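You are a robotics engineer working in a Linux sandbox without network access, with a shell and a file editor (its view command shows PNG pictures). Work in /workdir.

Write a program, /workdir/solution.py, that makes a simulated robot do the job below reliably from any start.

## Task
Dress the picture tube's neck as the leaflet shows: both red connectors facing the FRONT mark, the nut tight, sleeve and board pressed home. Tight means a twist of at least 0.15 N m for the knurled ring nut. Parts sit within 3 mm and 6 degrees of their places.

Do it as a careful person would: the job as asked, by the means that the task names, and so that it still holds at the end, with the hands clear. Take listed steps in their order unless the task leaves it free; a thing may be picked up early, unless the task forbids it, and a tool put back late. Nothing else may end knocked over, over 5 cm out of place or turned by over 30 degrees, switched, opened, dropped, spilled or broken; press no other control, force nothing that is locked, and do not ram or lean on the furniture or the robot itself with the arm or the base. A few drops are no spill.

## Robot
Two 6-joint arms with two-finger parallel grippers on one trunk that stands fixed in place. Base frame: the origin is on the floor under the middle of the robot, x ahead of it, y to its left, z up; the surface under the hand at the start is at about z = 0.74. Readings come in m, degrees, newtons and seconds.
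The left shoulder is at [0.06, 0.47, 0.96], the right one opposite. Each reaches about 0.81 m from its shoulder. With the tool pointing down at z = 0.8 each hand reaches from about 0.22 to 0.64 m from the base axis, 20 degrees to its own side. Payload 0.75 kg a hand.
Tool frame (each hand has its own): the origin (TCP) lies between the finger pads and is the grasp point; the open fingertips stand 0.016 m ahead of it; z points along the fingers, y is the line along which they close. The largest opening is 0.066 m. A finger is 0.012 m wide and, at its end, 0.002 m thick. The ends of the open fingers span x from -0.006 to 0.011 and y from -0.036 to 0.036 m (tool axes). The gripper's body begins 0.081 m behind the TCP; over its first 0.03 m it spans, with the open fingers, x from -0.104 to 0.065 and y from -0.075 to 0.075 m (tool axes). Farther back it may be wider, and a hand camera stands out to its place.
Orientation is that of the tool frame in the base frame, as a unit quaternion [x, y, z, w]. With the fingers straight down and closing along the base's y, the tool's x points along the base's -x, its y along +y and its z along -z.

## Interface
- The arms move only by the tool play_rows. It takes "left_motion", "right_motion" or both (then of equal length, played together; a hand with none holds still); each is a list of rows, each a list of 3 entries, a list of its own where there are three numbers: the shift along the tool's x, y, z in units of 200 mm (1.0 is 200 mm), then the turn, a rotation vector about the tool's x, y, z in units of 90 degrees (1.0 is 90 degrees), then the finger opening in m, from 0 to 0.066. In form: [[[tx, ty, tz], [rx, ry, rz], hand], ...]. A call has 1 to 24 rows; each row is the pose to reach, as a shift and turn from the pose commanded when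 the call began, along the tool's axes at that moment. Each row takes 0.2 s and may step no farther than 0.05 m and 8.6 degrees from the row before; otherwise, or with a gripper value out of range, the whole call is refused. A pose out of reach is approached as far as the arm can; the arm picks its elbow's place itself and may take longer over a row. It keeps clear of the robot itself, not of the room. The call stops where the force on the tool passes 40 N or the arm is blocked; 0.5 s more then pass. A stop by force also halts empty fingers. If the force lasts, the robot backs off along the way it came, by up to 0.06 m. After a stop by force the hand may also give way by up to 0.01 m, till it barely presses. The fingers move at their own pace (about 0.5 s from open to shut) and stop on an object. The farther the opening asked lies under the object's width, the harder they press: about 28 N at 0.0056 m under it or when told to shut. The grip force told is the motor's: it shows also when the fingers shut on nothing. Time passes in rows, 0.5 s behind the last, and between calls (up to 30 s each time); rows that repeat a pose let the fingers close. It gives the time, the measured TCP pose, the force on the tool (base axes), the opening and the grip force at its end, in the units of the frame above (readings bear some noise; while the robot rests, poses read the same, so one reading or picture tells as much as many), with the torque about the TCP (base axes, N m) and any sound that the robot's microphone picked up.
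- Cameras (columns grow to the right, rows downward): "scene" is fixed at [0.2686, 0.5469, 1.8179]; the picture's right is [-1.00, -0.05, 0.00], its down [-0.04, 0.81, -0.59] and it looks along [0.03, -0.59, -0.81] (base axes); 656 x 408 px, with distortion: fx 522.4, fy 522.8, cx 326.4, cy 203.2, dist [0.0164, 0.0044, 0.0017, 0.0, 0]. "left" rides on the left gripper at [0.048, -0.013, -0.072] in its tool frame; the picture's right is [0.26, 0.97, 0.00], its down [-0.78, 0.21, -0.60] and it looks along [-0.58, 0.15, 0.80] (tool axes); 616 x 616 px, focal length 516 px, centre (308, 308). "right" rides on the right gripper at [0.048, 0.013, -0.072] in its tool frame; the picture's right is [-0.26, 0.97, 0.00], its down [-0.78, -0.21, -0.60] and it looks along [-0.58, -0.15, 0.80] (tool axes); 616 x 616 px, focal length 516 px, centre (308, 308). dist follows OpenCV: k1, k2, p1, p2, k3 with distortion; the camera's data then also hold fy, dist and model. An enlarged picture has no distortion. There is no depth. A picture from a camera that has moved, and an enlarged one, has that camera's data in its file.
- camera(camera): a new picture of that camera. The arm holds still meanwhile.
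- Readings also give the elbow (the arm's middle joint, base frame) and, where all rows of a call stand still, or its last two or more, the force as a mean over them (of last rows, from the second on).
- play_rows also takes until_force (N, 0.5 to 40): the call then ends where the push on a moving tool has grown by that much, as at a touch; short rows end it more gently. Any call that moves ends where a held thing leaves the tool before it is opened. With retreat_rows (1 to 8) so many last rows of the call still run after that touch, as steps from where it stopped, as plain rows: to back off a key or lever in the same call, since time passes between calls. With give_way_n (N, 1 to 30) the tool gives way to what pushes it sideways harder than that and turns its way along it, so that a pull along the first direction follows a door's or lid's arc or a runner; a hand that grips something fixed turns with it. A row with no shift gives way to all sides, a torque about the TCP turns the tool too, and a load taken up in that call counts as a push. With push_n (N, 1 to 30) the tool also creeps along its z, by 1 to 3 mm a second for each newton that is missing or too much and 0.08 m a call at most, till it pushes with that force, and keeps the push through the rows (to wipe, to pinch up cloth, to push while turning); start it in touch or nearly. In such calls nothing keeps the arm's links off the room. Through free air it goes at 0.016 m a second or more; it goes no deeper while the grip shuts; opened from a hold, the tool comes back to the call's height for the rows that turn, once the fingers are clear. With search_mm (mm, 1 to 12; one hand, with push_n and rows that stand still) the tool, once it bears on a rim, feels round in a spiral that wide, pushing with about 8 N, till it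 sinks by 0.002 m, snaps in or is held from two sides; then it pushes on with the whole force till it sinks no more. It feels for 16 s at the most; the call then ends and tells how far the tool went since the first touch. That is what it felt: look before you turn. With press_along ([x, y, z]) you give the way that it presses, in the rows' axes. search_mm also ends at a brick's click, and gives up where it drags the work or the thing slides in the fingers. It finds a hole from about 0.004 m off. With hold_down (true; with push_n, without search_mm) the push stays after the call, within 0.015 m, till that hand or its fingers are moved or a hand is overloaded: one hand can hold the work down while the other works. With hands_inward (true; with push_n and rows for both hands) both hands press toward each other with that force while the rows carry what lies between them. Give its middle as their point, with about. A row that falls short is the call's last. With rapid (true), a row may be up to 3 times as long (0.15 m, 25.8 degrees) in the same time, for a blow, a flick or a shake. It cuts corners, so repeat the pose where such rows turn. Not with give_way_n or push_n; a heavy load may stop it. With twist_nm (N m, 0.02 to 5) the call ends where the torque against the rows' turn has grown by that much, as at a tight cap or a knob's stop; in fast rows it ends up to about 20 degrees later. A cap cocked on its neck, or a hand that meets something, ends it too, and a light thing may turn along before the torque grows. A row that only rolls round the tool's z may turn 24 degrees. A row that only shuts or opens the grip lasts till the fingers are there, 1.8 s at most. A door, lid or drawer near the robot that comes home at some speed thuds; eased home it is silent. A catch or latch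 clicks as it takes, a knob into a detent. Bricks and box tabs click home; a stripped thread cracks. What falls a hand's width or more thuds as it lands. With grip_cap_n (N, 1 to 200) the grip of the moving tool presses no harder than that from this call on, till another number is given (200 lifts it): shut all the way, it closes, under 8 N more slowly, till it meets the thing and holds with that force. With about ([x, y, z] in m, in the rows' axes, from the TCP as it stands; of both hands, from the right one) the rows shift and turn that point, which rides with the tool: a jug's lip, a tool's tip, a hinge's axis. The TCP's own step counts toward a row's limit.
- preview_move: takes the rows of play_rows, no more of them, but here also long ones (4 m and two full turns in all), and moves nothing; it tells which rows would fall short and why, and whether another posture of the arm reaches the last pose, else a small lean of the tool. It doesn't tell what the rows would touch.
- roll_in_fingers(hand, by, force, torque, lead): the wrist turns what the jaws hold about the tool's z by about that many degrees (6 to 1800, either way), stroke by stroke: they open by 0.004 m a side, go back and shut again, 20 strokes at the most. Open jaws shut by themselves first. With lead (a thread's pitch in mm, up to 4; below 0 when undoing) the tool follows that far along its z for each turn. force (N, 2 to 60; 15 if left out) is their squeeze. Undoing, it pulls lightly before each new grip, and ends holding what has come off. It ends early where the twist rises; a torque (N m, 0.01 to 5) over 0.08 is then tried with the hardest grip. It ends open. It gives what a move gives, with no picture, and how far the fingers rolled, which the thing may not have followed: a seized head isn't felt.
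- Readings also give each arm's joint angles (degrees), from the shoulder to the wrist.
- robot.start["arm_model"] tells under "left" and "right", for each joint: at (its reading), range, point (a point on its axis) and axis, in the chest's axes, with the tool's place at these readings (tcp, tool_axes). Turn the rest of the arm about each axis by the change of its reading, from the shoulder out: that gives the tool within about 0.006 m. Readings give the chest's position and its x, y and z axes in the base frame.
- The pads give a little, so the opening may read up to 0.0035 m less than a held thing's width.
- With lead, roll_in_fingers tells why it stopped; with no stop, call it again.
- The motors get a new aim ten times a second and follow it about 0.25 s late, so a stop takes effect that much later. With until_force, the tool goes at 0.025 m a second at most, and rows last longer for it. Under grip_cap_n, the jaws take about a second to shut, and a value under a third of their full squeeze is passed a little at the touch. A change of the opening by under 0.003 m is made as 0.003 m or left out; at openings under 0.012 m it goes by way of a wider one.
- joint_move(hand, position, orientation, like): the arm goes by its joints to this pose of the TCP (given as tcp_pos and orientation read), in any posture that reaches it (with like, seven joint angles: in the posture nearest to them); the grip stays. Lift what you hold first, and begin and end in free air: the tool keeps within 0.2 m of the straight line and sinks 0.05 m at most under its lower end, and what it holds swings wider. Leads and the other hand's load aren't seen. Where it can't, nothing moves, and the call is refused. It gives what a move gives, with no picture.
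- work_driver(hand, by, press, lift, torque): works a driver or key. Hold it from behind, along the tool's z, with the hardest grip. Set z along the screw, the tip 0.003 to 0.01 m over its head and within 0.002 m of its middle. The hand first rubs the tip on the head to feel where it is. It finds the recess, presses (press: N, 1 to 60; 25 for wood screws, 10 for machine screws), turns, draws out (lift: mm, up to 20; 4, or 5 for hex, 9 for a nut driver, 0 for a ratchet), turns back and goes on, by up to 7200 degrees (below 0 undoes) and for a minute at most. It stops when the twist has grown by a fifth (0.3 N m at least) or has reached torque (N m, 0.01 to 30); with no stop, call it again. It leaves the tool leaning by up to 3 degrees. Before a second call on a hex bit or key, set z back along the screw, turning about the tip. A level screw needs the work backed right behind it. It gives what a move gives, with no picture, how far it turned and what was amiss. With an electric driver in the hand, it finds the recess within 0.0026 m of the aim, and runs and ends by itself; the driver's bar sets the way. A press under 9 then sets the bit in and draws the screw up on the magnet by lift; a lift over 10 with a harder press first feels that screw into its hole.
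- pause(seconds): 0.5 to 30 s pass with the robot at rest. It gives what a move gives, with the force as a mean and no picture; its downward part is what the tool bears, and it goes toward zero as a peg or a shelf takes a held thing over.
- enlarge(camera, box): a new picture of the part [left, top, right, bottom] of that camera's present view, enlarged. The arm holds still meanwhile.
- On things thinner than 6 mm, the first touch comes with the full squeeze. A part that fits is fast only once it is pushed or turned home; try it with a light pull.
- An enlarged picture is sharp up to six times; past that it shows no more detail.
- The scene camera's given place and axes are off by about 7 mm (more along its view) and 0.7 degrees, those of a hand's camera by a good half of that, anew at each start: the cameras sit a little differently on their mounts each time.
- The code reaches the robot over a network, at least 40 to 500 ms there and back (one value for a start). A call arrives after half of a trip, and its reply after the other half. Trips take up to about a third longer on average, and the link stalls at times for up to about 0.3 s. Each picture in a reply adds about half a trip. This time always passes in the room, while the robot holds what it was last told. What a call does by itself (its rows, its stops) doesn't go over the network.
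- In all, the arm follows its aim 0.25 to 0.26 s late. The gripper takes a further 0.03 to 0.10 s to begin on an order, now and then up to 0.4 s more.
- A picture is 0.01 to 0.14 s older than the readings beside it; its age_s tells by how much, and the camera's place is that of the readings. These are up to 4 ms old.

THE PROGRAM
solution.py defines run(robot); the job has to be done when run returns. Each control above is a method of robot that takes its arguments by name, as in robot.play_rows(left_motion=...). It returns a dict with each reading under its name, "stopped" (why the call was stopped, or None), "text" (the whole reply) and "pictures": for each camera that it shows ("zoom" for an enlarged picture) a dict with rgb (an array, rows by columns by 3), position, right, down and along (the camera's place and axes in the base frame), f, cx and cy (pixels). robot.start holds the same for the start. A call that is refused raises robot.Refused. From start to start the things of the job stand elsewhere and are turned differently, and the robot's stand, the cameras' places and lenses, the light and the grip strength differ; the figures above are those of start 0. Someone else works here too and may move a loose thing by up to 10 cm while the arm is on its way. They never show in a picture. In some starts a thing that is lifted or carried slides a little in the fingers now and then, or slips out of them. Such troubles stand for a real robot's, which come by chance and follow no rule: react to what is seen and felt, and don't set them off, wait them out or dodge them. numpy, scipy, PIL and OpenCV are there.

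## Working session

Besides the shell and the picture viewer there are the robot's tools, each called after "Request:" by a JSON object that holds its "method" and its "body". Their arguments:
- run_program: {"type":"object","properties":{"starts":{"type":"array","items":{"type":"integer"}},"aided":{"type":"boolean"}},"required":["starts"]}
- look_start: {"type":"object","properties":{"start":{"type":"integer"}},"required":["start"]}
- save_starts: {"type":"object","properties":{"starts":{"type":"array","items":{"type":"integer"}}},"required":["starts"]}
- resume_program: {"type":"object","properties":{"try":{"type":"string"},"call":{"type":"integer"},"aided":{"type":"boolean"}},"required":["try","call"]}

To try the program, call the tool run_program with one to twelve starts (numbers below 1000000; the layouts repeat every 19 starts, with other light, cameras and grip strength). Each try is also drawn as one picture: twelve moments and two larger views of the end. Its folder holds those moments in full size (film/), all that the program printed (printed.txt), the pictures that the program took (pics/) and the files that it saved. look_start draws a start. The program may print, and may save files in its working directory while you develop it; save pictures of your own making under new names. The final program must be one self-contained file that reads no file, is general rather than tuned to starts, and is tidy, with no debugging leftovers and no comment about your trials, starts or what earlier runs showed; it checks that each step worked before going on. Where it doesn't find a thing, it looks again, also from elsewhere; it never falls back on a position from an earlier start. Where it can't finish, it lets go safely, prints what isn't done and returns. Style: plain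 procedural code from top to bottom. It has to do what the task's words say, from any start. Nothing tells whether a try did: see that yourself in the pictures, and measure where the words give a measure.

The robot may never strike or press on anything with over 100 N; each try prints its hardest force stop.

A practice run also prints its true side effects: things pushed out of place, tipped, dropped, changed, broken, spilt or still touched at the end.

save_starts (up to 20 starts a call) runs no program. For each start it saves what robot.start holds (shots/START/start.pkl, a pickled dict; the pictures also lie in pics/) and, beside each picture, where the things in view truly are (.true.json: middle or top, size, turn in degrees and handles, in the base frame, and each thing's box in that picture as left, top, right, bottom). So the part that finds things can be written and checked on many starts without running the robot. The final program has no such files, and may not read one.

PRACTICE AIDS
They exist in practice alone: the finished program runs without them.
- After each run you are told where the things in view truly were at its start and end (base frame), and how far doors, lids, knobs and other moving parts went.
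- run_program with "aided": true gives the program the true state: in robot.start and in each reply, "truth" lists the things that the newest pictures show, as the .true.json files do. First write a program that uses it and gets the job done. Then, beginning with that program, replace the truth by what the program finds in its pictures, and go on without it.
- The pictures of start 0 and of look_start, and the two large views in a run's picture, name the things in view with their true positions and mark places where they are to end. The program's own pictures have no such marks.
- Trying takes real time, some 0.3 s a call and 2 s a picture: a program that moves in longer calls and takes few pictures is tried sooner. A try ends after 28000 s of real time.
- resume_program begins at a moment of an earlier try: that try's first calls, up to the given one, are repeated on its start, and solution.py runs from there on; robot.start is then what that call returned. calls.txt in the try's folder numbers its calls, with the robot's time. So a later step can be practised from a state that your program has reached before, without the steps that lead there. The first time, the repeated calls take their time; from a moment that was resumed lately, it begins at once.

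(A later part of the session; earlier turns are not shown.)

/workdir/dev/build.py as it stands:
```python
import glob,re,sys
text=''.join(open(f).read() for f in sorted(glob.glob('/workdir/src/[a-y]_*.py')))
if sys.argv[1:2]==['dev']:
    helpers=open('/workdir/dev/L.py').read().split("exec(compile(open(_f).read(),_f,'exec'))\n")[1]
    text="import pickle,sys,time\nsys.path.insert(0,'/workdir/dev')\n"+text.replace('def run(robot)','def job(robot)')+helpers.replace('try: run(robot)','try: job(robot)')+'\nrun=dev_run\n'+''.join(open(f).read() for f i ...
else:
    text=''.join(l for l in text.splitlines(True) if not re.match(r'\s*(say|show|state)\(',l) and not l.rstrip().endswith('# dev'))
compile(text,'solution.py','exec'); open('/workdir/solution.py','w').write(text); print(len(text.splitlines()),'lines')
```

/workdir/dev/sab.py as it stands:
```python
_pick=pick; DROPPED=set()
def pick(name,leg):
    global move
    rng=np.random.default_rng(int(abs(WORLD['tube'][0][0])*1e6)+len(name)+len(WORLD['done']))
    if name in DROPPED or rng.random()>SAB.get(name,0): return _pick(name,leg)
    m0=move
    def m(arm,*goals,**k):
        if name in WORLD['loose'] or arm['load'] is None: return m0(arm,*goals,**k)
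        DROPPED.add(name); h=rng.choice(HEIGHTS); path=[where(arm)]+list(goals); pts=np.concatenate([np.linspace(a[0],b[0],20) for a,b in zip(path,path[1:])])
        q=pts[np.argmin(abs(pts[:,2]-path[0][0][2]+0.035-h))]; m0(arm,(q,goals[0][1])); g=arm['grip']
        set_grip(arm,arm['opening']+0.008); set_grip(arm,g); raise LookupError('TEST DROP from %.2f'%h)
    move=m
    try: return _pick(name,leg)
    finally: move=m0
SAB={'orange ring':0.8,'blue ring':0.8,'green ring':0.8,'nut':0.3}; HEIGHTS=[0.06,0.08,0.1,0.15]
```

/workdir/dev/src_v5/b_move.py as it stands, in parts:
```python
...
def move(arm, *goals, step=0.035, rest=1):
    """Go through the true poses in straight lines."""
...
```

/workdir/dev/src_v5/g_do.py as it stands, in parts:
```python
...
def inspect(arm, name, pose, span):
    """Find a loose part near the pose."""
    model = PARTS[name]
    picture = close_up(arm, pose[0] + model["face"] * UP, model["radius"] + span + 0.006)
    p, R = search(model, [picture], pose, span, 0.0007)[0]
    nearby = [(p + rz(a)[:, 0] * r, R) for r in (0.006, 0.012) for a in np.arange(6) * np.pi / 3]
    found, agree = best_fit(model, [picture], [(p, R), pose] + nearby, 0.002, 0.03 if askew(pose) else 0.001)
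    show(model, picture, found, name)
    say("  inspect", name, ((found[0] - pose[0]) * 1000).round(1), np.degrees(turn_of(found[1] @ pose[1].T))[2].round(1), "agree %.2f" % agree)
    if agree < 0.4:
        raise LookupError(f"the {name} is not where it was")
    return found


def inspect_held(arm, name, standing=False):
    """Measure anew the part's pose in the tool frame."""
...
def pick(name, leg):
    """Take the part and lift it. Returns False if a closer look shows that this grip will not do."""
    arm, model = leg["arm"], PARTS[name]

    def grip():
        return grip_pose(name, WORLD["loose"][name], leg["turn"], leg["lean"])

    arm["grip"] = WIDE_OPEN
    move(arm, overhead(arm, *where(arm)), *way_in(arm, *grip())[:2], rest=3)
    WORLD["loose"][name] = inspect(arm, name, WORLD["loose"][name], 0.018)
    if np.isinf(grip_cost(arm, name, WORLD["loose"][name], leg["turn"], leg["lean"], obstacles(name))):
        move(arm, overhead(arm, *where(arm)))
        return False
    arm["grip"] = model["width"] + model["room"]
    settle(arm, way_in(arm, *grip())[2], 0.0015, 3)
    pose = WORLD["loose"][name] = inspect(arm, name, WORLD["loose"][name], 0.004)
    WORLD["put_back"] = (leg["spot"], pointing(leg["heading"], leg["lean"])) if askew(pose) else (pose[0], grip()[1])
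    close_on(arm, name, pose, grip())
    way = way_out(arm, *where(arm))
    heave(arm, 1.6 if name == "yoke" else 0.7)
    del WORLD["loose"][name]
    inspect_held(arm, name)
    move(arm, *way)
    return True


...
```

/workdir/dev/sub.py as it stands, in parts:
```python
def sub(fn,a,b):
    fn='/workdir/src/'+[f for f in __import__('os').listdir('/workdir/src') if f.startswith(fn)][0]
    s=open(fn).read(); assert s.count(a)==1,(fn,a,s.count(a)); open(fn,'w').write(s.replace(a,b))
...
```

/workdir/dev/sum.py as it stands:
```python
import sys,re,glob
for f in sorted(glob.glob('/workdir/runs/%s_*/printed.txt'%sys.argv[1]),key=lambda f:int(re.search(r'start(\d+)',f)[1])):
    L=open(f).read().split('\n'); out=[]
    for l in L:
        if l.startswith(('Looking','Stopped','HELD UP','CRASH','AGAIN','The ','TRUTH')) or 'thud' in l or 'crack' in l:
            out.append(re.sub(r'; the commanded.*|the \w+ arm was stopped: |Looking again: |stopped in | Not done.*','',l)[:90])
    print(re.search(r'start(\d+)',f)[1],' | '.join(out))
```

```bash
cd /workdir && grep -v '^$' runs/045_start70/printed.txt | cut -c1-200
```

```text
#0  inspect yoke [ 1.2 -0.9 -0.1] -1.5 agree 0.93
#1  inspect yoke [-0.   0.  -0.2] -0.2 agree 0.91
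play from [58.7 74.8 27.  -2.9 55.4  2.8] [0.4128 0.0951 0.7946]
        [58.7 74.8 27.  -2.9 55.4  2.8] [0.4128 0.0951 0.7946]
        [58.7 74.8 27.  -2.9 55.4  2.8] [0.4128 0.0951 0.7946]
        [58.7 74.8 27.  -2.9 55.4  2.8] [0.4128 0.0951 0.7946]
    is [58.9 75.5 25.3 -2.9 56.8  3. ] [0.4119 0.0961 0.7953] [-4.9 -8.3  1.3] None 224.6
#2  held yoke [18.2  3.2 48.3] moved [-0.   3.   0.4] [0.1 0.  0.4] sure 0.80 open 49.5
play from [58.7 74.8 27.  -2.9 55.4  2.8] [0.4128 0.0951 0.7946]
        [58.7 71.8 27.  -2.9 55.4  2.8] [0.4168 0.1017 0.8296]
    is [58.8 75.2 25.  -2.9 57.   2.9] [0.4128 0.0974 0.8004] [ 0.9  0.9 -5.4] None 226.2
play from [58.7 71.8 27.  -2.9 55.4  2.8] [0.4168 0.1017 0.8296]
        [58.7 70.9 26.5 -2.7 56.8  2.7] [0.4162 0.1014 0.8412]
        [58.7 70.2 25.9 -2.6 58.2  2.7] [0.4158 0.1011 0.8528]
        [58.7 69.5 24.9 -2.6 59.8  2.6] [0.4156 0.1006 0.8644]
        [58.7 69.5 24.9 -2.6 59.8  2.6] [0.4156 0.1006 0.8644]
    is [58.8 72.  23.7 -2.7 61.   2.8] [0.4131 0.0976 0.8413] [ 5.1  8.6 -2.4] None 227.8
#3  held yoke [18.2  3.2 48.3] moved [-0. -0.  0.] [-0. -0. -0.] sure 0.87 open 49.5
play from [58.7 69.5 24.9 -2.6 59.8  2.6] [0.4156 0.1006 0.8644]
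        [58.9 73.1 23.4 -2.9 61.2  2.9] [0.4118 0.0961 0.8304]
        [58.9 67.9 27.8 -2.9 61.9  2.8] [0.4073 0.0886 0.8602]
        [58.9 63.6 30.5 -2.8 63.6  2.8] [0.4027 0.081  0.89  ]
        [58.9 59.9 31.9 -2.8 65.9  2.7] [0.3982 0.0735 0.9198]
        [58.9 56.7 32.1 -2.8 68.9  2.7] [0.3937 0.0659 0.9495]
        [58.9 54.1 31.2 -2.8 72.4  2.6] [0.3891 0.0584 0.9793]
        [58.9 52.1 29.  -2.7 76.5  2.5] [0.3846 0.0508 1.0091]
        [58.9 51.  25.4 -2.7 81.4  2.3] [0.3801 0.0433 1.0389]
        [58.9 51.  25.4 -2.7 81.4  2.3] [0.3801 0.0433 1.0389]
    is [59.  53.8 23.2 -2.7 82.6  2.4] [0.3811 0.047  1.021 ] [ 0.8  0.5 -3.6] None 231.9
```

```bash
cd /workdir && cat dev/sub.py && python3 - <<'EOF'
import sys; sys.path.insert(0,'dev')
from sub import *
sub('g','''    inspect_held(arm, name)
    move(arm, *way)
    return True''','''    inspect_held(arm, name)
    move(arm, *[goal for goal in way if goal[0][2] > arm["aim"][0][2]])
    return True''')
sub('g','if agree < 0.4:','if agree < 0.28:')
EOF
grep -n 'way if goal' src/g_do.py; python3 dev/build.py dev dev/sab.py
```

```text
def sub(fn,a,b):
    fn='/workdir/src/'+[f for f in __import__('os').listdir('/workdir/src') if f.startswith(fn)][0]
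    s=open(fn).read(); assert s.count(a)==1,(fn,a,s.count(a)); open(fn,'w').write(s.replace(a,b))
def between(fn,a,b,new):
    fn='/workdir/src/'+[f for f in __import__('os').listdir('/workdir/src') if f.startswith(fn)][0]
    s=open(fn).read(); i=s.index(a); j=s.index(b,i) if b else len(s); open(fn,'w').write(s[:i]+new+s[j:])
147:    move(arm, *[goal for goal in way if goal[0][2] > arm["aim"][0][2]])
1598 lines
```

```bash
cd /workdir && python3 - <<'EOF'
import sys; sys.path.insert(0,'dev')
from sub import *
sub('g','''move(arm, *[goal for goal in way if goal[0][2] > arm["aim"][0][2]])''','''move(arm, *(way if way[0][0][2] > arm["aim"][0][2] else way[1:]))''')
EOF
python3 dev/build.py dev dev/sab.py
```

```text
1598 lines
```

Request:
{"method": "run_program", "body": {"starts": [42,44,49,53,54,84,85,86,88,89], "aided": true}}

```text
start 42: the program ran to its end; ended at 896 s after 469 calls; force stops 0; side effects: none; picture: runs/046_start42/film.png
truly, at the start (base frame, m): deflection yoke middle [0.581, 0.093, 0.763], turned 124.0 degrees; purity ring middle [0.503, -0.33, 0.76], turned -95.0 degrees; four-pole ring middle [0.549, -0.205, 0.76], turned -130.0 degrees; six-pole ring middle [0.526, -0.268, 0.76], turned -105.0 degrees; magnet sleeve middle [0.482, 0.218, 0.756], turned -32.0 degrees; knurled ring nut middle [0.3, -0.16, 0.745], turned -156.0 degrees; neck board middle [0.291, 0.196, 0.754], turned -118.0 degrees
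truly, at the end (base frame, m): deflection yoke middle [0.458, -0.011, 0.856], turned -90.0 degrees; purity ring middle [0.455, -0.01, 0.891], turned -89.0 degrees; four-pole ring middle [0.53, -0.218, 0.759], turned -120.0 degrees; six-pole ring middle [0.528, -0.267, 0.76], turned -105.0 degrees; magnet sleeve middle [0.458, -0.01, 0.896], turned -13.0 degrees; knurled ring nut middle [0.3, -0.16, 0.745], turned -156.0 degrees; neck board middle [0.291, 0.196, 0.754], turned -118.0 degrees

start 44: the program ran to its end; ended at 931 s after 528 calls; force stops 0; side effects: none; picture: runs/046_start44/film.png
truly, at the start (base frame, m): deflection yoke middle [0.624, 0.373, 0.763], turned 158.0 degrees; purity ring middle [0.569, -0.315, 0.76], turned -73.0 degrees; four-pole ring middle [0.564, -0.181, 0.76], turned -108.0 degrees; six-pole ring middle [0.566, -0.248, 0.76], turned -83.0 degrees; magnet sleeve middle [0.539, 0.119, 0.756], turned -86.0 degrees; knurled ring nut middle [0.437, -0.211, 0.745], turned -77.0 degrees; neck board middle [0.382, 0.114, 0.754], turned -132.0 degrees
truly, at the end (base frame, m): deflection yoke middle [0.459, -0.011, 0.856], turned -90.0 degrees; purity ring middle [0.454, -0.01, 0.891], turned -90.0 degrees; four-pole ring middle [0.455, -0.011, 0.895], turned -91.0 degrees; six-pole ring middle [0.568, -0.269, 0.76], turned -93.0 degrees; magnet sleeve middle [0.458, -0.01, 0.896], turned -35.0 degrees; neck board middle [0.382, 0.114, 0.754], turned -132.0 degrees

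start 49: the program ran to its end; ended at 1705 s after 932 calls; force stops 0; side effects: none; picture: runs/046_start49/film.png
truly, at the start (base frame, m): deflection yoke middle [0.505, 0.081, 0.763], turned 83.0 degrees; purity ring middle [0.551, -0.428, 0.76], turned -69.0 degrees; four-pole ring middle [0.538, -0.294, 0.76], turned -104.0 degrees; six-pole ring middle [0.544, -0.361, 0.76], turned -79.0 degrees; magnet sleeve middle [0.545, 0.245, 0.756], turned -61.0 degrees; knurled ring nut middle [0.523, -0.206, 0.745], turned 29.0 degrees; neck board middle [0.366, 0.072, 0.754], turned -131.0 degrees
truly, at the end (base frame, m): deflection yoke middle [0.508, -0.059, 0.856], turned -91.0 degrees; purity ring middle [0.505, -0.061, 0.891], turned -85.0 degrees; four-pole ring middle [0.505, -0.06, 0.895], turned -90.0 degrees; six-pole ring middle [0.504, -0.06, 0.899], turned -91.0 degrees; magnet sleeve middle [0.508, -0.06, 0.896], turned -95.0 degrees; knurled ring nut middle [0.508, -0.06, 0.907], turned -44.0 degrees; neck board middle [0.508, -0.06, 0.949], turned -89.0 degrees

start 53: the program ran to its end; ended at 1841 s after 1124 calls; force stops 0; side effects: none; picture: runs/046_start53/film.png
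truly, at the start (base frame, m): deflection yoke middle [0.317, 0.271, 0.763], turned 91.0 degrees; four-pole ring middle [0.405, -0.314, 0.76], turned -96.0 degrees; magnet sleeve middle [0.37, 0.103, 0.756], turned 8.0 degrees; knurled ring nut middle [0.244, -0.316, 0.745], turned 44.0 degrees; neck board middle [0.298, 0.025, 0.754], turned -84.0 degrees
truly, at the end (base frame, m): deflection yoke middle [0.358, -0.11, 0.856], turned -91.0 degrees; purity ring middle [0.355, -0.11, 0.891], turned -90.0 degrees; four-pole ring middle [0.355, -0.11, 0.895], turned 90.0 degrees; six-pole ring middle [0.354, -0.11, 0.899], turned -90.0 degrees; magnet sleeve middle [0.358, -0.11, 0.896], turned 8.0 degrees; knurled ring nut middle [0.358, -0.11, 0.907], turned 34.0 degrees; neck board middle [0.358, -0.11, 0.949], turned -90.0 degrees; peg board middle [0.427, -0.372, 0.752], turned -75.0 degrees

start 54: the program ran to its end; ended at 1680 s after 970 calls; force stops 0; side effects: none; picture: runs/046_start54/film.png
truly, at the start (base frame, m): deflection yoke middle [0.44, 0.051, 0.763], turned -158.0 degrees; purity ring middle [0.391, -0.406, 0.76], turned -78.0 degrees; four-pole ring middle [0.397, -0.272, 0.76], turned -113.0 degrees; six-pole ring middle [0.394, -0.34, 0.76], turned -88.0 degrees; magnet sleeve middle [0.399, 0.132, 0.756], turned -97.0 degrees; knurled ring nut middle [0.235, -0.318, 0.745], turned -86.0 degrees; neck board middle [0.299, 0.143, 0.754], turned -128.0 degrees
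truly, at the end (base frame, m): deflection yoke middle [0.359, -0.11, 0.856], turned -90.0 degrees; purity ring middle [0.355, -0.11, 0.891], turned -89.0 degrees; four-pole ring middle [0.354, -0.11, 0.895], turned -89.0 degrees; six-pole ring middle [0.354, -0.11, 0.899], turned 90.0 degrees; magnet sleeve middle [0.358, -0.11, 0.896], turned -66.0 degrees; knurled ring nut middle [0.358, -0.11, 0.907], turned -99.0 degrees; neck board middle [0.358, -0.11, 0.949], turned -90.0 degrees; peg board middle [0.398, -0.339, 0.752], turned -93.0 degrees

start 84: the program ran to its end; ended at 1584 s after 942 calls; force stops 0; side effects: none; picture: runs/046_start84/film.png
truly, at the start (base frame, m): deflection yoke middle [0.458, 0.033, 0.763], turned 67.0 degrees; purity ring middle [0.521, -0.446, 0.76], turned -69.0 degrees; four-pole ring middle [0.508, -0.313, 0.76], turned -104.0 degrees; six-pole ring middle [0.515, -0.38, 0.76], turned -79.0 degrees; magnet sleeve middle [0.516, 0.136, 0.756], turned -59.0 degrees; knurled ring nut middle [0.289, -0.265, 0.745], turned -4.0 degrees; neck board middle [0.267, -0.015, 0.754], turned -101.0 degrees
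truly, at the end (base frame, m): deflection yoke middle [0.407, -0.16, 0.856], turned -91.0 degrees; purity ring middle [0.404, -0.159, 0.891], turned -90.0 degrees; six-pole ring middle [0.405, -0.16, 0.899], turned -86.0 degrees; magnet sleeve middle [0.408, -0.16, 0.896], turned -60.0 degrees; knurled ring nut middle [0.408, -0.16, 0.907], turned -20.0 degrees; neck board middle [0.408, -0.16, 0.949], turned -90.0 degrees; peg board middle [0.516, -0.374, 0.752], turned -85.0 degrees

start 85: the program ran to its end; ended at 1545 s after 841 calls; force stops 0; side effects: none; picture: runs/046_start85/film.png
truly, at the start (base frame, m): deflection yoke middle [0.408, -0.02, 0.763], turned -96.0 degrees; purity ring middle [0.419, -0.448, 0.76], turned -77.0 degrees; four-pole ring middle [0.424, -0.314, 0.76], turned -112.0 degrees; six-pole ring middle [0.421, -0.381, 0.76], turned -87.0 degrees; magnet sleeve middle [0.548, 0.138, 0.756], turned 15.0 degrees; knurled ring nut middle [0.269, -0.279, 0.745], turned -39.0 degrees; neck board middle [0.282, 0.008, 0.754], turned -121.0 degrees; peg board middle [0.425, -0.381, 0.752], turned -92.0 degrees
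truly, at the end (base frame, m): six-pole ring middle [0.431, -0.359, 0.76], turned -91.0 degrees; neck board middle [0.282, 0.008, 0.754], turned -121.0 degrees; peg board middle [0.439, -0.377, 0.752], turned -94.0 degrees

start 86: the program ran to its end; ended at 1707 s after 989 calls; force stops 0; side effects: none; picture: runs/046_start86/film.png
truly, at the start (base frame, m): deflection yoke middle [0.482, -0.102, 0.763], turned 124.0 degrees; purity ring middle [0.368, -0.388, 0.76], turned -98.0 degrees; four-pole ring middle [0.419, -0.264, 0.76], turned -133.0 degrees; six-pole ring middle [0.393, -0.326, 0.76], turned -108.0 degrees; magnet sleeve middle [0.511, 0.055, 0.756], turned -116.0 degrees; knurled ring nut middle [0.268, -0.266, 0.745], turned 175.0 degrees; neck board middle [0.234, 0.044, 0.754], turned -119.0 degrees; peg board middle [0.396, -0.327, 0.752], turned -113.0 degrees
truly, at the end (base frame, m): deflection yoke middle [0.359, -0.06, 0.856], turned -89.0 degrees; purity ring middle [0.355, -0.06, 0.891], turned -90.0 degrees; four-pole ring middle [0.355, -0.061, 0.895], turned 91.0 degrees; six-pole ring middle [0.354, -0.061, 0.899], turned -88.0 degrees; magnet sleeve middle [0.358, -0.06, 0.896], turned -115.0 degrees; knurled ring nut middle [0.358, -0.06, 0.907], turned 160.0 degrees; neck board middle [0.358, -0.06, 0.949], turned -90.0 degrees; peg board middle [0.393, -0.325, 0.752], turned -111.0 degrees

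start 88: the program ran to its end; ended at 2010 s after 1120 calls; force stops 0; side effects: none; picture: runs/046_start88/film.png
truly, at the start (base frame, m): deflection yoke middle [0.501, -0.043, 0.763], turned 48.0 degrees; purity ring middle [0.475, -0.324, 0.76], turned -87.0 degrees; four-pole ring middle [0.502, -0.193, 0.76], turned -122.0 degrees; six-pole ring middle [0.489, -0.259, 0.76], turned -97.0 degrees; magnet sleeve middle [0.364, 0.238, 0.756], turned -32.0 degrees; knurled ring nut middle [0.351, -0.147, 0.745], turned 146.0 degrees; neck board middle [0.25, 0.109, 0.754], turned 179.0 degrees
truly, at the end (base frame, m): deflection yoke middle [0.359, -0.01, 0.856], turned -91.0 degrees; purity ring middle [0.355, -0.01, 0.891], turned -90.0 degrees; four-pole ring middle [0.354, -0.01, 0.895], turned -90.0 degrees; six-pole ring middle [0.355, -0.01, 0.899], turned 90.0 degrees; magnet sleeve middle [0.358, -0.01, 0.896], turned -12.0 degrees; knurled ring nut middle [0.358, -0.01, 0.907], turned 130.0 degrees; neck board middle [0.358, -0.01, 0.949], turned -90.0 degrees

start 89: the program ran to its end; ended at 850 s after 496 calls; force stops 0; side effects: none; picture: runs/046_start89/film.png
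truly, at the start (base frame, m): deflection yoke middle [0.415, 0.09, 0.763], turned 56.0 degrees; purity ring middle [0.429, -0.404, 0.76], turned -86.0 degrees; four-pole ring middle [0.454, -0.272, 0.76], turned -121.0 degrees; six-pole ring middle [0.442, -0.339, 0.76], turned -96.0 degrees; magnet sleeve middle [0.256, 0.155, 0.756], turned -112.0 degrees; knurled ring nut middle [0.322, -0.274, 0.745], turned 107.0 degrees; neck board middle [0.252, 0.075, 0.754], turned -93.0 degrees
truly, at the end (base frame, m): deflection yoke middle [0.358, -0.11, 0.856], turned -90.0 degrees; purity ring middle [0.354, -0.11, 0.891], turned 91.0 degrees; four-pole ring middle [0.387, -0.314, 0.742], turned 167.0 degrees; six-pole ring middle [0.444, -0.335, 0.76], turned -97.0 degrees; magnet sleeve middle [0.358, -0.11, 0.896], turned -45.0 degrees; knurled ring nut middle [0.322, -0.274, 0.745], turned 107.0 degrees; neck board middle [0.252, 0.075, 0.754], turned -93.0 degrees; peg board middle [0.448, -0.336, 0.752], turned -100.0 degrees
```

```bash
cd /workdir; python3 dev/sum.py 046
```

```text
42 TEST DROP from 0.08. | TRUTH orange ring [0.495, -0.33, 0.761] -95.0 tilt 25 | TEST DROP from 0.06. | TRUTH blue ring [0.53, -0.218, 0.759] -120.0 tilt 26 | Stopped, because there is no free way to take the blue ring to the neck.
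44 TEST DROP from 0.06. | TRUTH blue ring [0.561, -0.175, 0.761] -119.0 tilt 24 | TEST DROP from 0.08. | TRUTH green ring [0.568, -0.269, 0.76] -93.0 tilt 28 | Stopped, because there is no free way to take the green ring to the neck.
49 HELD UP sleeve -13.7 tilt 0 | HELD UP sleeve -14.1 tilt 0 | TEST DROP from 0.08. | TRUTH blue ring [0.53, -0.291, 0.761] -103.0 tilt 24 | HELD UP blue ring -35.9 tilt 0 | the blue ring is not in the fingers. | TRUTH blue ring [0.505, -0.06, 0.895] -97.0 tilt 0 | AGAIN blue ring | HELD UP board -1.9 tilt 0 | The neck is dressed.
53 TEST DROP from 0.08. | TRUTH orange ring [0.389, -0.448, 0.747] -40.0 tilt 11 | HEARD thud None 660.9 | TEST DROP from 0.15. | TRUTH blue ring [0.228, -0.442, 0.742] -27.0 tilt 180 | HELD UP blue ring -37.1 tilt 0 | HELD UP blue ring -39.6 tilt 17 | HELD UP blue ring -36.0 tilt 0 | HELD UP blue ring -36.5 tilt 0 | HELD UP blue ring -35.8 tilt 0 | HEARD thud None 1067.9 | TEST DROP from 0.15. | TRUTH green ring [0.293, -0.274, 0.742] -3.0 tilt 0 | HELD UP green ring -41.5 tilt 9 | HELD UP green ring -35.8 tilt 1 | HEARD thud None 1321.6 | TEST DROP from 0.15. | TRUTH nut [0.237, -0.316, 0.745] 44.0 tilt 0 | HELD UP board -0.8 tilt 0 | The neck is dressed.
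54 HEARD thud None 376.6 | TEST DROP from 0.15. | TRUTH orange ring [0.337, -0.383, 0.746] -98.0 tilt 10 | HELD UP orange ring -35.6 tilt 0 | HELD UP orange ring -35.4 tilt 0 | HELD UP orange ring -35.5 tilt 0 | HEARD thud None 732.3 | TEST DROP from 0.15. | TRUTH blue ring [0.459, -0.255, 0.746] -129.0 tilt 10 | HELD UP blue ring -38.6 tilt 17 | TEST DROP from 0.08. | TRUTH green ring [0.326, -0.39, 0.742] 71.0 tilt 180 | The neck is dressed.
84 TEST DROP from 0.06. | TRUTH orange ring [0.48, -0.451, 0.748] -75.0 tilt 14 | HELD UP orange ring -47.2 tilt 18 | HELD UP orange ring -48.6 tilt 15 | HELD UP blue ring -25.1 tilt 9 | HEARD thud row 1 (right hand): the held thing left the tool | the blue ring is not in the fingers. | TRUTH blue ring [0.526, -0.12, 0.742] 124.0 tilt 0 | HEARD thud None 1088.4 | TEST DROP from 0.15. | TRUTH nut [0.284, -0.275, 0.745] -4.0 tilt 0 | HELD UP board -1.0 tilt 0 | HELD UP board -1.0 tilt 0 | The neck is dressed.
85 TEST DROP from 0.08. | TRUTH orange ring [0.408, -0.451, 0.761] -78.0 tilt 24 | TEST DROP from 0.10. | TRUTH blue ring [0.36, -0.365, 0.742] 105.0 tilt 180 | the green ring is not in the fingers. | TRUTH green ring [0.416, -0.363, 0.76] -89.0 tilt 29 | the right hand has met something. | TRUTH green ring [0.418, -0.363, 0.76] -90.0 tilt 29 | the right hand has met something. | TRUTH green ring [0.418, -0.362, 0.76] -90.0 tilt 29 | the right hand has met something. | TRUTH green ring [0.423, -0.361, 0.76] -91.0 tilt 29 | the right hand has met something. | TRUTH green ring [0.429, -0.359, 0.76] -91.0 tilt 29 | Stopped, because there is no free way to take the green ring to the neck.
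86 TEST DROP from 0.10. | TRUTH orange ring [0.358, -0.391, 0.761] -101.0 tilt 24 | TEST DROP from 0.08. | TRUTH blue ring [0.401, -0.302, 0.76] 112.0 tilt 154 | TEST DROP from 0.10. | TRUTH green ring [0.348, -0.326, 0.749] -138.0 tilt 15 | the green ring is not where it was. | TRUTH green ring [0.288, -0.319, 0.742] -145.0 tilt 0 | HELD UP board 0.2 tilt 0 | HELD UP board -1.0 tilt 0 | The neck is dressed.
88 TEST DROP from 0.10. | TRUTH orange ring [0.469, -0.324, 0.76] -87.0 tilt 25 | TEST DROP from 0.08. | TRUTH blue ring [0.457, -0.18, 0.747] -112.0 tilt 12 | HEARD thud None 1062.5 | TEST DROP from 0.15. | TRUTH green ring [0.447, -0.221, 0.747] 69.0 tilt 168 | HEARD thud None 1351.8 | TEST DROP from 0.10. | TRUTH nut [0.34, -0.151, 0.745] 145.0 tilt 0 | the left hand has met something. | TRUTH board [0.31, 0.164, 0.754] 89.0 tilt 0 | The neck is dressed.
89 TEST DROP from 0.10. | TRUTH orange ring [0.418, -0.405, 0.761] -88.0 tilt 24 | HEARD thud row 14 (right hand): the held thing left the tool | row 14 (right hand): the held thing left the tool | TEST DROP from 0.08. | TRUTH blue ring [0.387, -0.314, 0.742] 167.0 tilt 0 | Stopped, because there is no free way to take the blue ring to the neck.
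```

```bash
cd /workdir && python3 dev/build.py && grep -n -E '# dev|say\(|show\(|state\(|TRUTH|pickle|open\(' solution.py; python3 -m pyflakes solution.py 2>&1 | head; cp -r src dev/src_v6; cp solution.py dev/clean_v6.py
```

```text
1458 lines
python3.13: No module named pyflakes
```

Request:
{"method": "run_program", "body": {"starts": [101,102,103,104,105,106,107,108,109,110,111,112]}}

```text
start 101: the program ran to its end; ended at 1268 s after 743 calls; force stops 0; side effects: none; picture: runs/047_start101/film.png
truly, at the start (base frame, m): deflection yoke middle [0.624, 0.373, 0.763], turned 158.0 degrees; purity ring middle [0.569, -0.315, 0.76], turned -73.0 degrees; four-pole ring middle [0.564, -0.181, 0.76], turned -108.0 degrees; six-pole ring middle [0.566, -0.248, 0.76], turned -83.0 degrees; magnet sleeve middle [0.539, 0.119, 0.756], turned -86.0 degrees; knurled ring nut middle [0.437, -0.211, 0.745], turned -77.0 degrees; neck board middle [0.382, 0.114, 0.754], turned -132.0 degrees
truly, at the end (base frame, m): deflection yoke middle [0.459, -0.011, 0.856], turned -89.0 degrees; purity ring middle [0.455, -0.01, 0.891], turned -90.0 degrees; four-pole ring middle [0.454, -0.01, 0.895], turned -89.0 degrees; six-pole ring middle [0.454, -0.01, 0.899], turned -89.0 degrees; magnet sleeve middle [0.458, -0.01, 0.896], turned -36.0 degrees; knurled ring nut middle [0.458, -0.01, 0.907], turned -25.0 degrees; neck board middle [0.458, -0.01, 0.949], turned -89.0 degrees
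Looking again: the yoke is not where it was.
The neck is dressed.

start 102: the program ran to its end; ended at 955 s after 623 calls; force stops 0; side effects: none; picture: runs/047_start102/film.png
truly, at the start (base frame, m): deflection yoke middle [0.525, -0.271, 0.763], turned -120.0 degrees; purity ring middle [0.243, -0.494, 0.76], turned -94.0 degrees; four-pole ring middle [0.287, -0.367, 0.76], turned -129.0 degrees; six-pole ring middle [0.265, -0.431, 0.76], turned -104.0 degrees; magnet sleeve middle [0.641, -0.153, 0.756], turned -154.0 degrees; knurled ring nut middle [0.232, -0.221, 0.745], turned 100.0 degrees; neck board middle [0.46, 0.088, 0.754], turned 155.0 degrees; peg board middle [0.268, -0.432, 0.752], turned -109.0 degrees; leaflet middle [0.598, -0.464, 0.873], turned -129.0 degrees
truly, at the end (base frame, m): deflection yoke middle [0.387, -0.19, 0.856], turned -134.0 degrees; purity ring middle [0.385, -0.187, 0.891], turned -135.0 degrees; four-pole ring middle [0.385, -0.187, 0.895], turned -135.0 degrees; six-pole ring middle [0.385, -0.187, 0.899], turned -135.0 degrees; magnet sleeve middle [0.387, -0.19, 0.896], turned -98.0 degrees; knurled ring nut middle [0.387, -0.19, 0.907], turned 85.0 degrees; neck board middle [0.387, -0.19, 0.949], turned -136.0 degrees; peg board middle [0.27, -0.432, 0.752], turned -109.0 degrees; leaflet middle [0.598, -0.464, 0.873], turned -129.0 degrees
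The neck is dressed.

start 103: the program ran to its end; ended at 1097 s after 673 calls; force stops 0; side effects: none; picture: runs/047_start103/film.png
truly, at the start (base frame, m): deflection yoke middle [0.458, 0.033, 0.763], turned 67.0 degrees; purity ring middle [0.521, -0.446, 0.76], turned -69.0 degrees; four-pole ring middle [0.508, -0.313, 0.76], turned -104.0 degrees; six-pole ring middle [0.515, -0.38, 0.76], turned -79.0 degrees; magnet sleeve middle [0.516, 0.136, 0.756], turned -59.0 degrees; knurled ring nut middle [0.289, -0.265, 0.745], turned -4.0 degrees; neck board middle [0.267, -0.015, 0.754], turned -101.0 degrees
truly, at the end (base frame, m): deflection yoke middle [0.408, -0.16, 0.856], turned -92.0 degrees; purity ring middle [0.405, -0.16, 0.891], turned -90.0 degrees; four-pole ring middle [0.404, -0.16, 0.895], turned -91.0 degrees; six-pole ring middle [0.404, -0.16, 0.899], turned -91.0 degrees; magnet sleeve middle [0.408, -0.16, 0.896], turned -46.0 degrees; knurled ring nut middle [0.408, -0.16, 0.907], turned -22.0 degrees; neck board middle [0.408, -0.16, 0.949], turned -91.0 degrees; peg board middle [0.519, -0.38, 0.752], turned -84.0 degrees
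Looking again: the sleeve is not where it was.
The neck is dressed.

start 104: the program ran to its end; ended at 2107 s after 1111 calls; force stops 1, the hardest at 40 N; side effects: none; picture: runs/047_start104/film.png
truly, at the start (base frame, m): deflection yoke middle [0.408, -0.02, 0.763], turned -96.0 degrees; purity ring middle [0.419, -0.448, 0.76], turned -77.0 degrees; four-pole ring middle [0.424, -0.314, 0.76], turned -112.0 degrees; six-pole ring middle [0.421, -0.381, 0.76], turned -87.0 degrees; magnet sleeve middle [0.548, 0.138, 0.756], turned 15.0 degrees; knurled ring nut middle [0.269, -0.279, 0.745], turned -39.0 degrees; neck board middle [0.282, 0.008, 0.754], turned -121.0 degrees; peg board middle [0.425, -0.381, 0.752], turned -92.0 degrees
truly, at the end (base frame, m): deflection yoke middle [0.408, -0.161, 0.856], turned -90.0 degrees; purity ring middle [0.405, -0.16, 0.891], turned -90.0 degrees; four-pole ring middle [0.404, -0.16, 0.895], turned -90.0 degrees; six-pole ring middle [0.404, -0.16, 0.899], turned -91.0 degrees; magnet sleeve middle [0.408, -0.16, 0.896], turned 56.0 degrees; knurled ring nut middle [0.408, -0.16, 0.907], turned -67.0 degrees; neck board middle [0.248, -0.003, 0.754], turned -140.0 degrees; peg board middle [0.427, -0.381, 0.752], turned -91.0 degrees
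Looking again: the right arm was stopped: stopped in row 9 (right hand): the held thing left the tool; the commanded pose is now the measured one.
Looking again: the board is not to be seen on the neck.
Looking again: the board is not to be seen on the neck.
Looking again: the board is not to be seen on the neck.
Looking again: the board is not to be seen on the neck.
Looking again: the board is not to be seen on the neck.
Looking again: the board is not to be seen on the neck.
Looking again: the board is not to be seen on the neck.
Stopped, because the board could not be mounted. Not done: board.

start 105: the program ran to its end; ended at 1091 s after 695 calls; force stops 0; side effects: none; picture: runs/047_start105/film.png
truly, at the start (base frame, m): deflection yoke middle [0.482, -0.102, 0.763], turned 124.0 degrees; purity ring middle [0.368, -0.388, 0.76], turned -98.0 degrees; four-pole ring middle [0.419, -0.264, 0.76], turned -133.0 degrees; six-pole ring middle [0.393, -0.326, 0.76], turned -108.0 degrees; magnet sleeve middle [0.511, 0.055, 0.756], turned -116.0 degrees; knurled ring nut middle [0.268, -0.266, 0.745], turned 175.0 degrees; neck board middle [0.234, 0.044, 0.754], turned -119.0 degrees; peg board middle [0.396, -0.327, 0.752], turned -113.0 degrees
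truly, at the end (base frame, m): deflection yoke middle [0.359, -0.06, 0.856], turned -89.0 degrees; purity ring middle [0.355, -0.06, 0.891], turned -90.0 degrees; four-pole ring middle [0.354, -0.06, 0.895], turned -90.0 degrees; six-pole ring middle [0.354, -0.06, 0.899], turned -90.0 degrees; magnet sleeve middle [0.358, -0.06, 0.896], turned -115.0 degrees; knurled ring nut middle [0.358, -0.06, 0.907], turned 159.0 degrees; neck board middle [0.358, -0.06, 0.949], turned -90.0 degrees; peg board middle [0.397, -0.326, 0.752], turned -113.0 degrees
Looking again: the board is not where it was.
The neck is dressed.

start 106: the program ran to its end; ended at 1109 s after 716 calls; force stops 0; side effects: none; picture: runs/047_start106/film.png
truly, at the start (base frame, m): deflection yoke middle [0.505, 0.081, 0.763], turned 83.0 degrees; purity ring middle [0.551, -0.428, 0.76], turned -69.0 degrees; four-pole ring middle [0.538, -0.294, 0.76], turned -104.0 degrees; six-pole ring middle [0.544, -0.361, 0.76], turned -79.0 degrees; magnet sleeve middle [0.545, 0.245, 0.756], turned -61.0 degrees; knurled ring nut middle [0.523, -0.206, 0.745], turned 29.0 degrees; neck board middle [0.366, 0.072, 0.754], turned -131.0 degrees
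truly, at the end (base frame, m): deflection yoke middle [0.509, -0.06, 0.856], turned -90.0 degrees; four-pole ring middle [0.505, -0.06, 0.895], turned -91.0 degrees; six-pole ring middle [0.505, -0.06, 0.899], turned -90.0 degrees; magnet sleeve middle [0.508, -0.06, 0.896], turned -100.0 degrees; knurled ring nut middle [0.508, -0.06, 0.907], turned -38.0 degrees; neck board middle [0.508, -0.06, 0.949], turned -90.0 degrees
The neck is dressed.

start 107: the program ran to its end; ended at 1045 s after 678 calls; force stops 0; side effects: none; picture: runs/047_start107/film.png
truly, at the start (base frame, m): deflection yoke middle [0.501, -0.043, 0.763], turned 48.0 degrees; purity ring middle [0.476, -0.324, 0.76], turned -86.0 degrees; four-pole ring middle [0.502, -0.193, 0.76], turned -121.0 degrees; six-pole ring middle [0.489, -0.259, 0.76], turned -96.0 degrees; magnet sleeve middle [0.364, 0.239, 0.756], turned -32.0 degrees; knurled ring nut middle [0.351, -0.146, 0.745], turned 146.0 degrees; neck board middle [0.249, 0.109, 0.754], turned 179.0 degrees; peg board middle [0.492, -0.259, 0.752], turned -101.0 degrees
truly, at the end (base frame, m): deflection yoke middle [0.359, -0.01, 0.856], turned -91.0 degrees; purity ring middle [0.355, -0.01, 0.891], turned -90.0 degrees; four-pole ring middle [0.355, -0.01, 0.895], turned -90.0 degrees; six-pole ring middle [0.355, -0.01, 0.899], turned -92.0 degrees; magnet sleeve middle [0.358, -0.01, 0.896], turned -13.0 degrees; knurled ring nut middle [0.358, -0.01, 0.907], turned 127.0 degrees; neck board middle [0.358, -0.01, 0.949], turned -90.0 degrees
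The neck is dressed.

start 108: the program ran to its end; ended at 1024 s after 567 calls; force stops 0; side effects: none; picture: runs/047_start108/film.png
truly, at the start (base frame, m): deflection yoke middle [0.415, 0.09, 0.763], turned 56.0 degrees; purity ring middle [0.429, -0.404, 0.76], turned -86.0 degrees; four-pole ring middle [0.454, -0.272, 0.76], turned -121.0 degrees; six-pole ring middle [0.442, -0.338, 0.76], turned -96.0 degrees; magnet sleeve middle [0.256, 0.155, 0.756], turned -112.0 degrees; knurled ring nut middle [0.322, -0.274, 0.745], turned 107.0 degrees; neck board middle [0.252, 0.075, 0.754], turned -93.0 degrees
truly, at the end (base frame, m): deflection yoke middle [0.358, -0.11, 0.856], turned -90.0 degrees; purity ring middle [0.354, -0.11, 0.891], turned -90.0 degrees; four-pole ring middle [0.354, -0.11, 0.895], turned -90.0 degrees; six-pole ring middle [0.354, -0.11, 0.899], turned -90.0 degrees; magnet sleeve middle [0.358, -0.11, 0.896], turned -42.0 degrees; knurled ring nut middle [0.358, -0.11, 0.907], turned 94.0 degrees; neck board middle [0.358, -0.11, 0.949], turned -90.0 degrees; peg board middle [0.446, -0.338, 0.752], turned -101.0 degrees
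The neck is dressed.

start 109: the program ran to its end; ended at 1038 s after 679 calls; force stops 0; side effects: none; picture: runs/047_start109/film.png
truly, at the start (base frame, m): deflection yoke middle [0.536, -0.193, 0.763], turned 84.0 degrees; purity ring middle [0.502, -0.42, 0.76], turned -66.0 degrees; four-pole ring middle [0.481, -0.287, 0.76], turned -101.0 degrees; six-pole ring middle [0.492, -0.354, 0.76], turned -76.0 degrees; magnet sleeve middle [0.523, 0.198, 0.756], turned 30.0 degrees; knurled ring nut middle [0.267, -0.243, 0.745], turned -120.0 degrees; neck board middle [0.3, 0.175, 0.754], turned -125.0 degrees
truly, at the end (base frame, m): deflection yoke middle [0.408, -0.06, 0.856], turned -89.0 degrees; purity ring middle [0.405, -0.06, 0.891], turned -90.0 degrees; four-pole ring middle [0.405, -0.06, 0.895], turned -90.0 degrees; six-pole ring middle [0.405, -0.06, 0.899], turned -90.0 degrees; magnet sleeve middle [0.408, -0.06, 0.896], turned 47.0 degrees; knurled ring nut middle [0.408, -0.06, 0.907], turned 8.0 degrees; neck board middle [0.408, -0.06, 0.949], turned -90.0 degrees; peg board middle [0.495, -0.353, 0.752], turned -81.0 degrees
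The neck is dressed.

start 110: the program ran to its end; ended at 1031 s after 640 calls; force stops 0; side effects: none; picture: runs/047_start110/film.png
truly, at the start (base frame, m): deflection yoke middle [0.317, 0.271, 0.763], turned 91.0 degrees; purity ring middle [0.438, -0.444, 0.76], turned -61.0 degrees; four-pole ring middle [0.405, -0.314, 0.76], turned -96.0 degrees; six-pole ring middle [0.421, -0.379, 0.76], turned -71.0 degrees; magnet sleeve middle [0.37, 0.103, 0.756], turned 8.0 degrees; knurled ring nut middle [0.244, -0.316, 0.745], turned 44.0 degrees; neck board middle [0.298, 0.025, 0.754], turned -84.0 degrees
truly, at the end (base frame, m): deflection yoke middle [0.358, -0.111, 0.856], turned -90.0 degrees; purity ring middle [0.354, -0.11, 0.891], turned -90.0 degrees; four-pole ring middle [0.354, -0.11, 0.895], turned -89.0 degrees; six-pole ring middle [0.355, -0.11, 0.899], turned -90.0 degrees; magnet sleeve middle [0.358, -0.11, 0.896], turned 50.0 degrees; knurled ring nut middle [0.358, -0.11, 0.907], turned 32.0 degrees; neck board middle [0.358, -0.11, 0.949], turned -90.0 degrees; peg board middle [0.425, -0.378, 0.752], turned -76.0 degrees
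Looking again: the sleeve is not where it was.
The neck is dressed.

start 111: the program ran to its end; ended at 1120 s after 709 calls; force stops 0; side effects: none; picture: runs/047_start111/film.png
truly, at the start (base frame, m): deflection yoke middle [0.44, 0.051, 0.763], turned -158.0 degrees; purity ring middle [0.391, -0.406, 0.76], turned -78.0 degrees; four-pole ring middle [0.397, -0.272, 0.76], turned -113.0 degrees; six-pole ring middle [0.394, -0.34, 0.76], turned -88.0 degrees; magnet sleeve middle [0.399, 0.132, 0.756], turned -97.0 degrees; knurled ring nut middle [0.235, -0.318, 0.745], turned -86.0 degrees; neck board middle [0.299, 0.143, 0.754], turned -128.0 degrees; peg board middle [0.397, -0.339, 0.752], turned -93.0 degrees; leaflet middle [0.648, -0.191, 0.873], turned -96.0 degrees
truly, at the end (base frame, m): deflection yoke middle [0.358, -0.109, 0.856], turned -91.0 degrees; purity ring middle [0.354, -0.11, 0.891], turned -90.0 degrees; four-pole ring middle [0.355, -0.11, 0.895], turned -90.0 degrees; six-pole ring middle [0.354, -0.11, 0.899], turned -90.0 degrees; magnet sleeve middle [0.358, -0.11, 0.896], turned -66.0 degrees; knurled ring nut middle [0.358, -0.11, 0.907], turned -102.0 degrees; neck board middle [0.358, -0.11, 0.949], turned -90.0 degrees; peg board middle [0.399, -0.339, 0.752], turned -93.0 degrees
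Looking again: the board is not where it was.
The neck is dressed.

start 112: the program ran to its end; ended at 813 s after 550 calls; force stops 0; side effects: none; picture: runs/047_start112/film.png
truly, at the start (base frame, m): deflection yoke middle [0.502, -0.156, 0.763], turned -23.0 degrees; purity ring middle [0.414, -0.393, 0.76], turned -110.0 degrees; four-pole ring middle [0.49, -0.283, 0.76], turned -145.0 degrees; six-pole ring middle [0.452, -0.338, 0.76], turned -120.0 degrees; magnet sleeve middle [0.416, 0.013, 0.756], turned -111.0 degrees; knurled ring nut middle [0.3, -0.328, 0.745], turned -165.0 degrees; peg board middle [0.455, -0.34, 0.752], turned -125.0 degrees
truly, at the end (base frame, m): deflection yoke middle [0.359, -0.16, 0.856], turned -89.0 degrees; purity ring middle [0.355, -0.16, 0.891], turned -90.0 degrees; four-pole ring middle [0.355, -0.16, 0.895], turned -90.0 degrees; six-pole ring middle [0.355, -0.16, 0.899], turned -90.0 degrees; magnet sleeve middle [0.358, -0.16, 0.896], turned -111.0 degrees; knurled ring nut middle [0.358, -0.16, 0.907], turned -179.0 degrees; neck board middle [0.358, -0.16, 0.949], turned -90.0 degrees; peg board middle [0.456, -0.339, 0.752], turned -125.0 degrees
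The neck is dressed.
```

View /workdir/runs/047_start104/film.png

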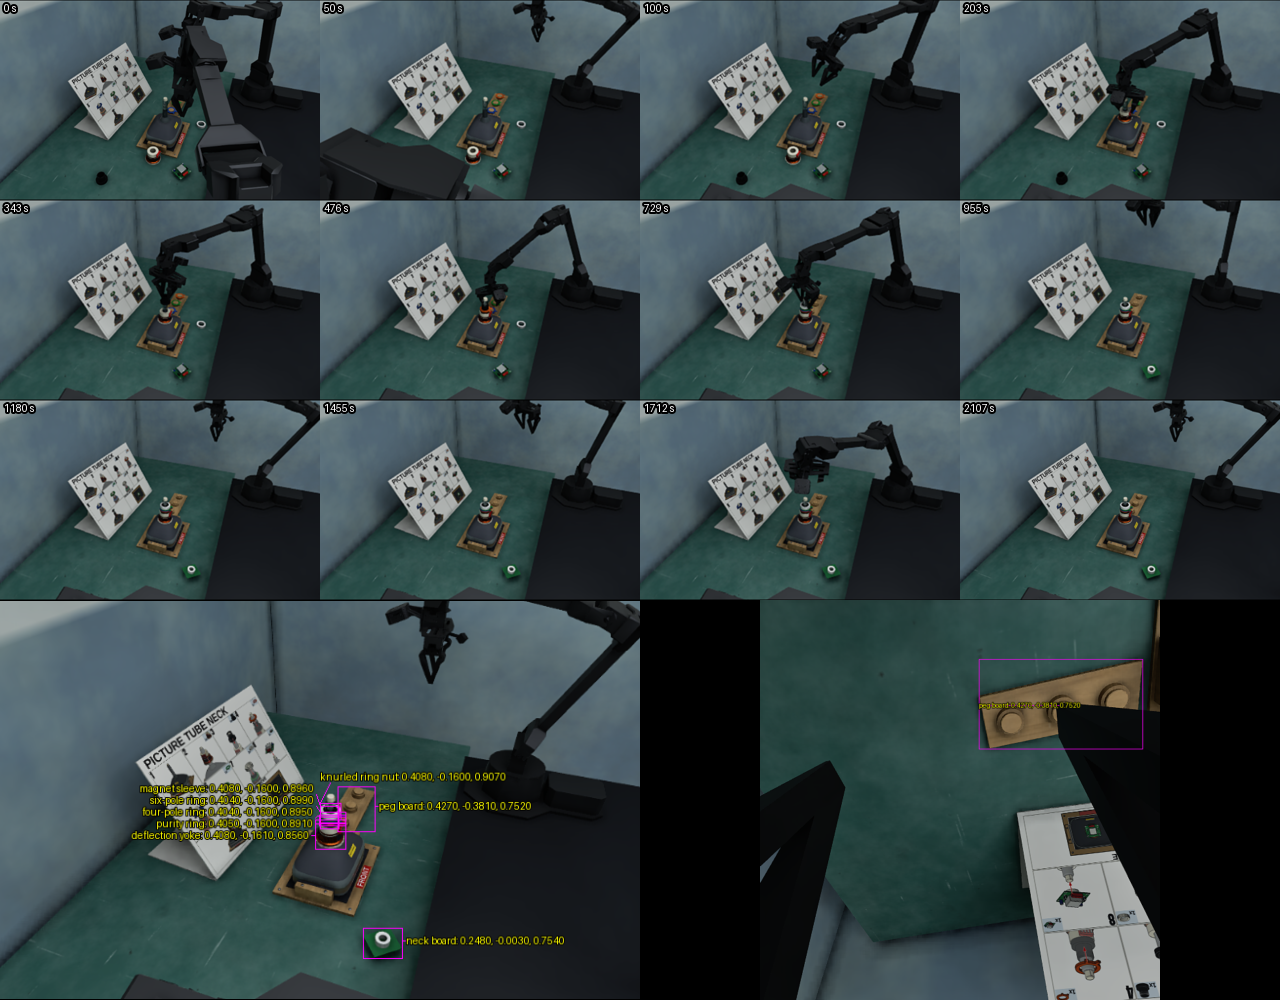

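```bash
cd /workdir; ls runs/047_start104 runs/047_start104/film; ls runs/047_start104/pics | wc -l; ls runs/047_start104/pics | tail -30; tail -3 runs/047_start104/calls.txt; grep -v -E 'play_rows$|enlarge$|camera$' runs/047_start104/calls.txt | head
```

```text
runs/047_start104:
calls.txt
film
film.png
pics
printed.txt
solution.py

runs/047_start104/film:
00_0s.png
01_50s.png
02_100s.png
03_203s.png
04_343s.png
05_476s.png
06_729s.png
07_955s.png
08_1180s.png
09_1455s.png
10_1712s.png
11_2107s.png
658
966_right.json
966_right.png
968_right.json
968_right.png
970_right.json
970_right.png
973_left.json
973_left.png
975_left.json
975_left.png
977_left.json
977_left.png
979_left.json
979_left.png
981_left.json
981_left.png
983_left.json
983_left.png
985_left.json
985_left.png
987_left.json
987_left.png
989_left.json
989_left.png
991_left.json
991_left.png
993_left.json
993_left.png
997_zoom.json
997_zoom.png
1109 2102.4 s play_rows
1110 2102.5 s enlarge
1111 2106.9 s play_rows
```

```bash
cd /workdir && ls -d runs/*/ | wc -l; for f in runs/*/printed.txt; do if grep -q -E 'left the tool' $f; then echo "$f: $(grep -E -A6 'HEARD.*left the tool' $f | grep -E 'HEARD|TRUTH' | sed 's/; the commanded.*//; s/stopped in//; s/the held thing//' | tr '\n' '|' | cut -c1-260)"; fi; done
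```

```text
184
runs/030_start23/printed.txt: HEARD thud, thud  row 6 (right hand):  left the tool|TRUTH yoke [0.101, -0.057, 0.165] -157.0 tilt 101|
runs/032_start47/printed.txt: HEARD thud  row 9 (right hand):  left the tool|TRUTH nut [0.273, -0.273, 0.745] 15.0 tilt 0|
runs/032_start49/printed.txt: HEARD None  row 4 (right hand):  left the tool|TRUTH yoke [0.324, 0.023, 0.763] 32.0 tilt 0|
runs/034_start26/printed.txt: HEARD None  row 4 (right hand):  left the tool|TRUTH yoke [0.542, -0.273, 0.763] -121.0 tilt 0|
runs/034_start42/printed.txt: HEARD None  row 4 (left hand):  left the tool|TRUTH yoke [0.64, 0.088, 0.763] 126.0 tilt 0|
runs/034_start44/printed.txt: HEARD None  row 4 (left hand):  left the tool|TRUTH yoke [0.342, 0.191, 0.763] 98.0 tilt 0|HEARD None  row 7 (right hand):  left the tool|TRUTH blue ring [0.56, -0.177, 0.761] -103.0 tilt 24|
runs/034_start49/printed.txt: HEARD thud  row 15 (left hand):  left the tool|TRUTH sleeve [0.353, -0.011, 0.756] -165.0 tilt 0|
runs/038_start42/printed.txt: HEARD None  row 10 (right hand):  left the tool|TRUTH orange ring [0.454, -0.01, 0.908] -86.0 tilt 22|
runs/038_start44/printed.txt: HEARD None  row 3 (right hand):  left the tool|TRUTH orange ring [0.455, -0.01, 0.891] -94.0 tilt 0|
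runs/038_start56/printed.txt: HEARD None  row 4 (right hand):  left the tool|
runs/040_start49/printed.txt: HEARD None  row 5 (right hand):  left the tool|TRUTH board [0.398, -0.067, 0.754] 7.0 tilt 180|
runs/042_start87/printed.txt: HEARD thud  row 7 (left hand):  left the tool|TRUTH board [0.604, 0.135, 0.754] -6.0 tilt 0|
runs/043_start23/printed.txt: HEARD None  row 24 (left hand):  left the tool|TRUTH board [0.303, 0.035, 0.754] 10.0 tilt 0|
runs/046_start49/printed.txt: HEARD None  row 14 (right hand):  left the tool|TRUTH blue ring [0.505, -0.06, 0.895] -97.0 tilt 0|
runs/046_start84/printed.txt: HEARD thud  row 1 (right hand):  left the tool|TRUTH blue ring [0.526, -0.12, 0.742] 124.0 tilt 0|
runs/046_start88/printed.txt: HEARD None  row 16 (left hand):  left the tool|TRUTH board [0.31, 0.164, 0.754] 89.0 tilt 0|
runs/046_start89/printed.txt: HEARD thud  row 14 (right hand):  left the tool|
runs/047_start104/printed.txt: 
```

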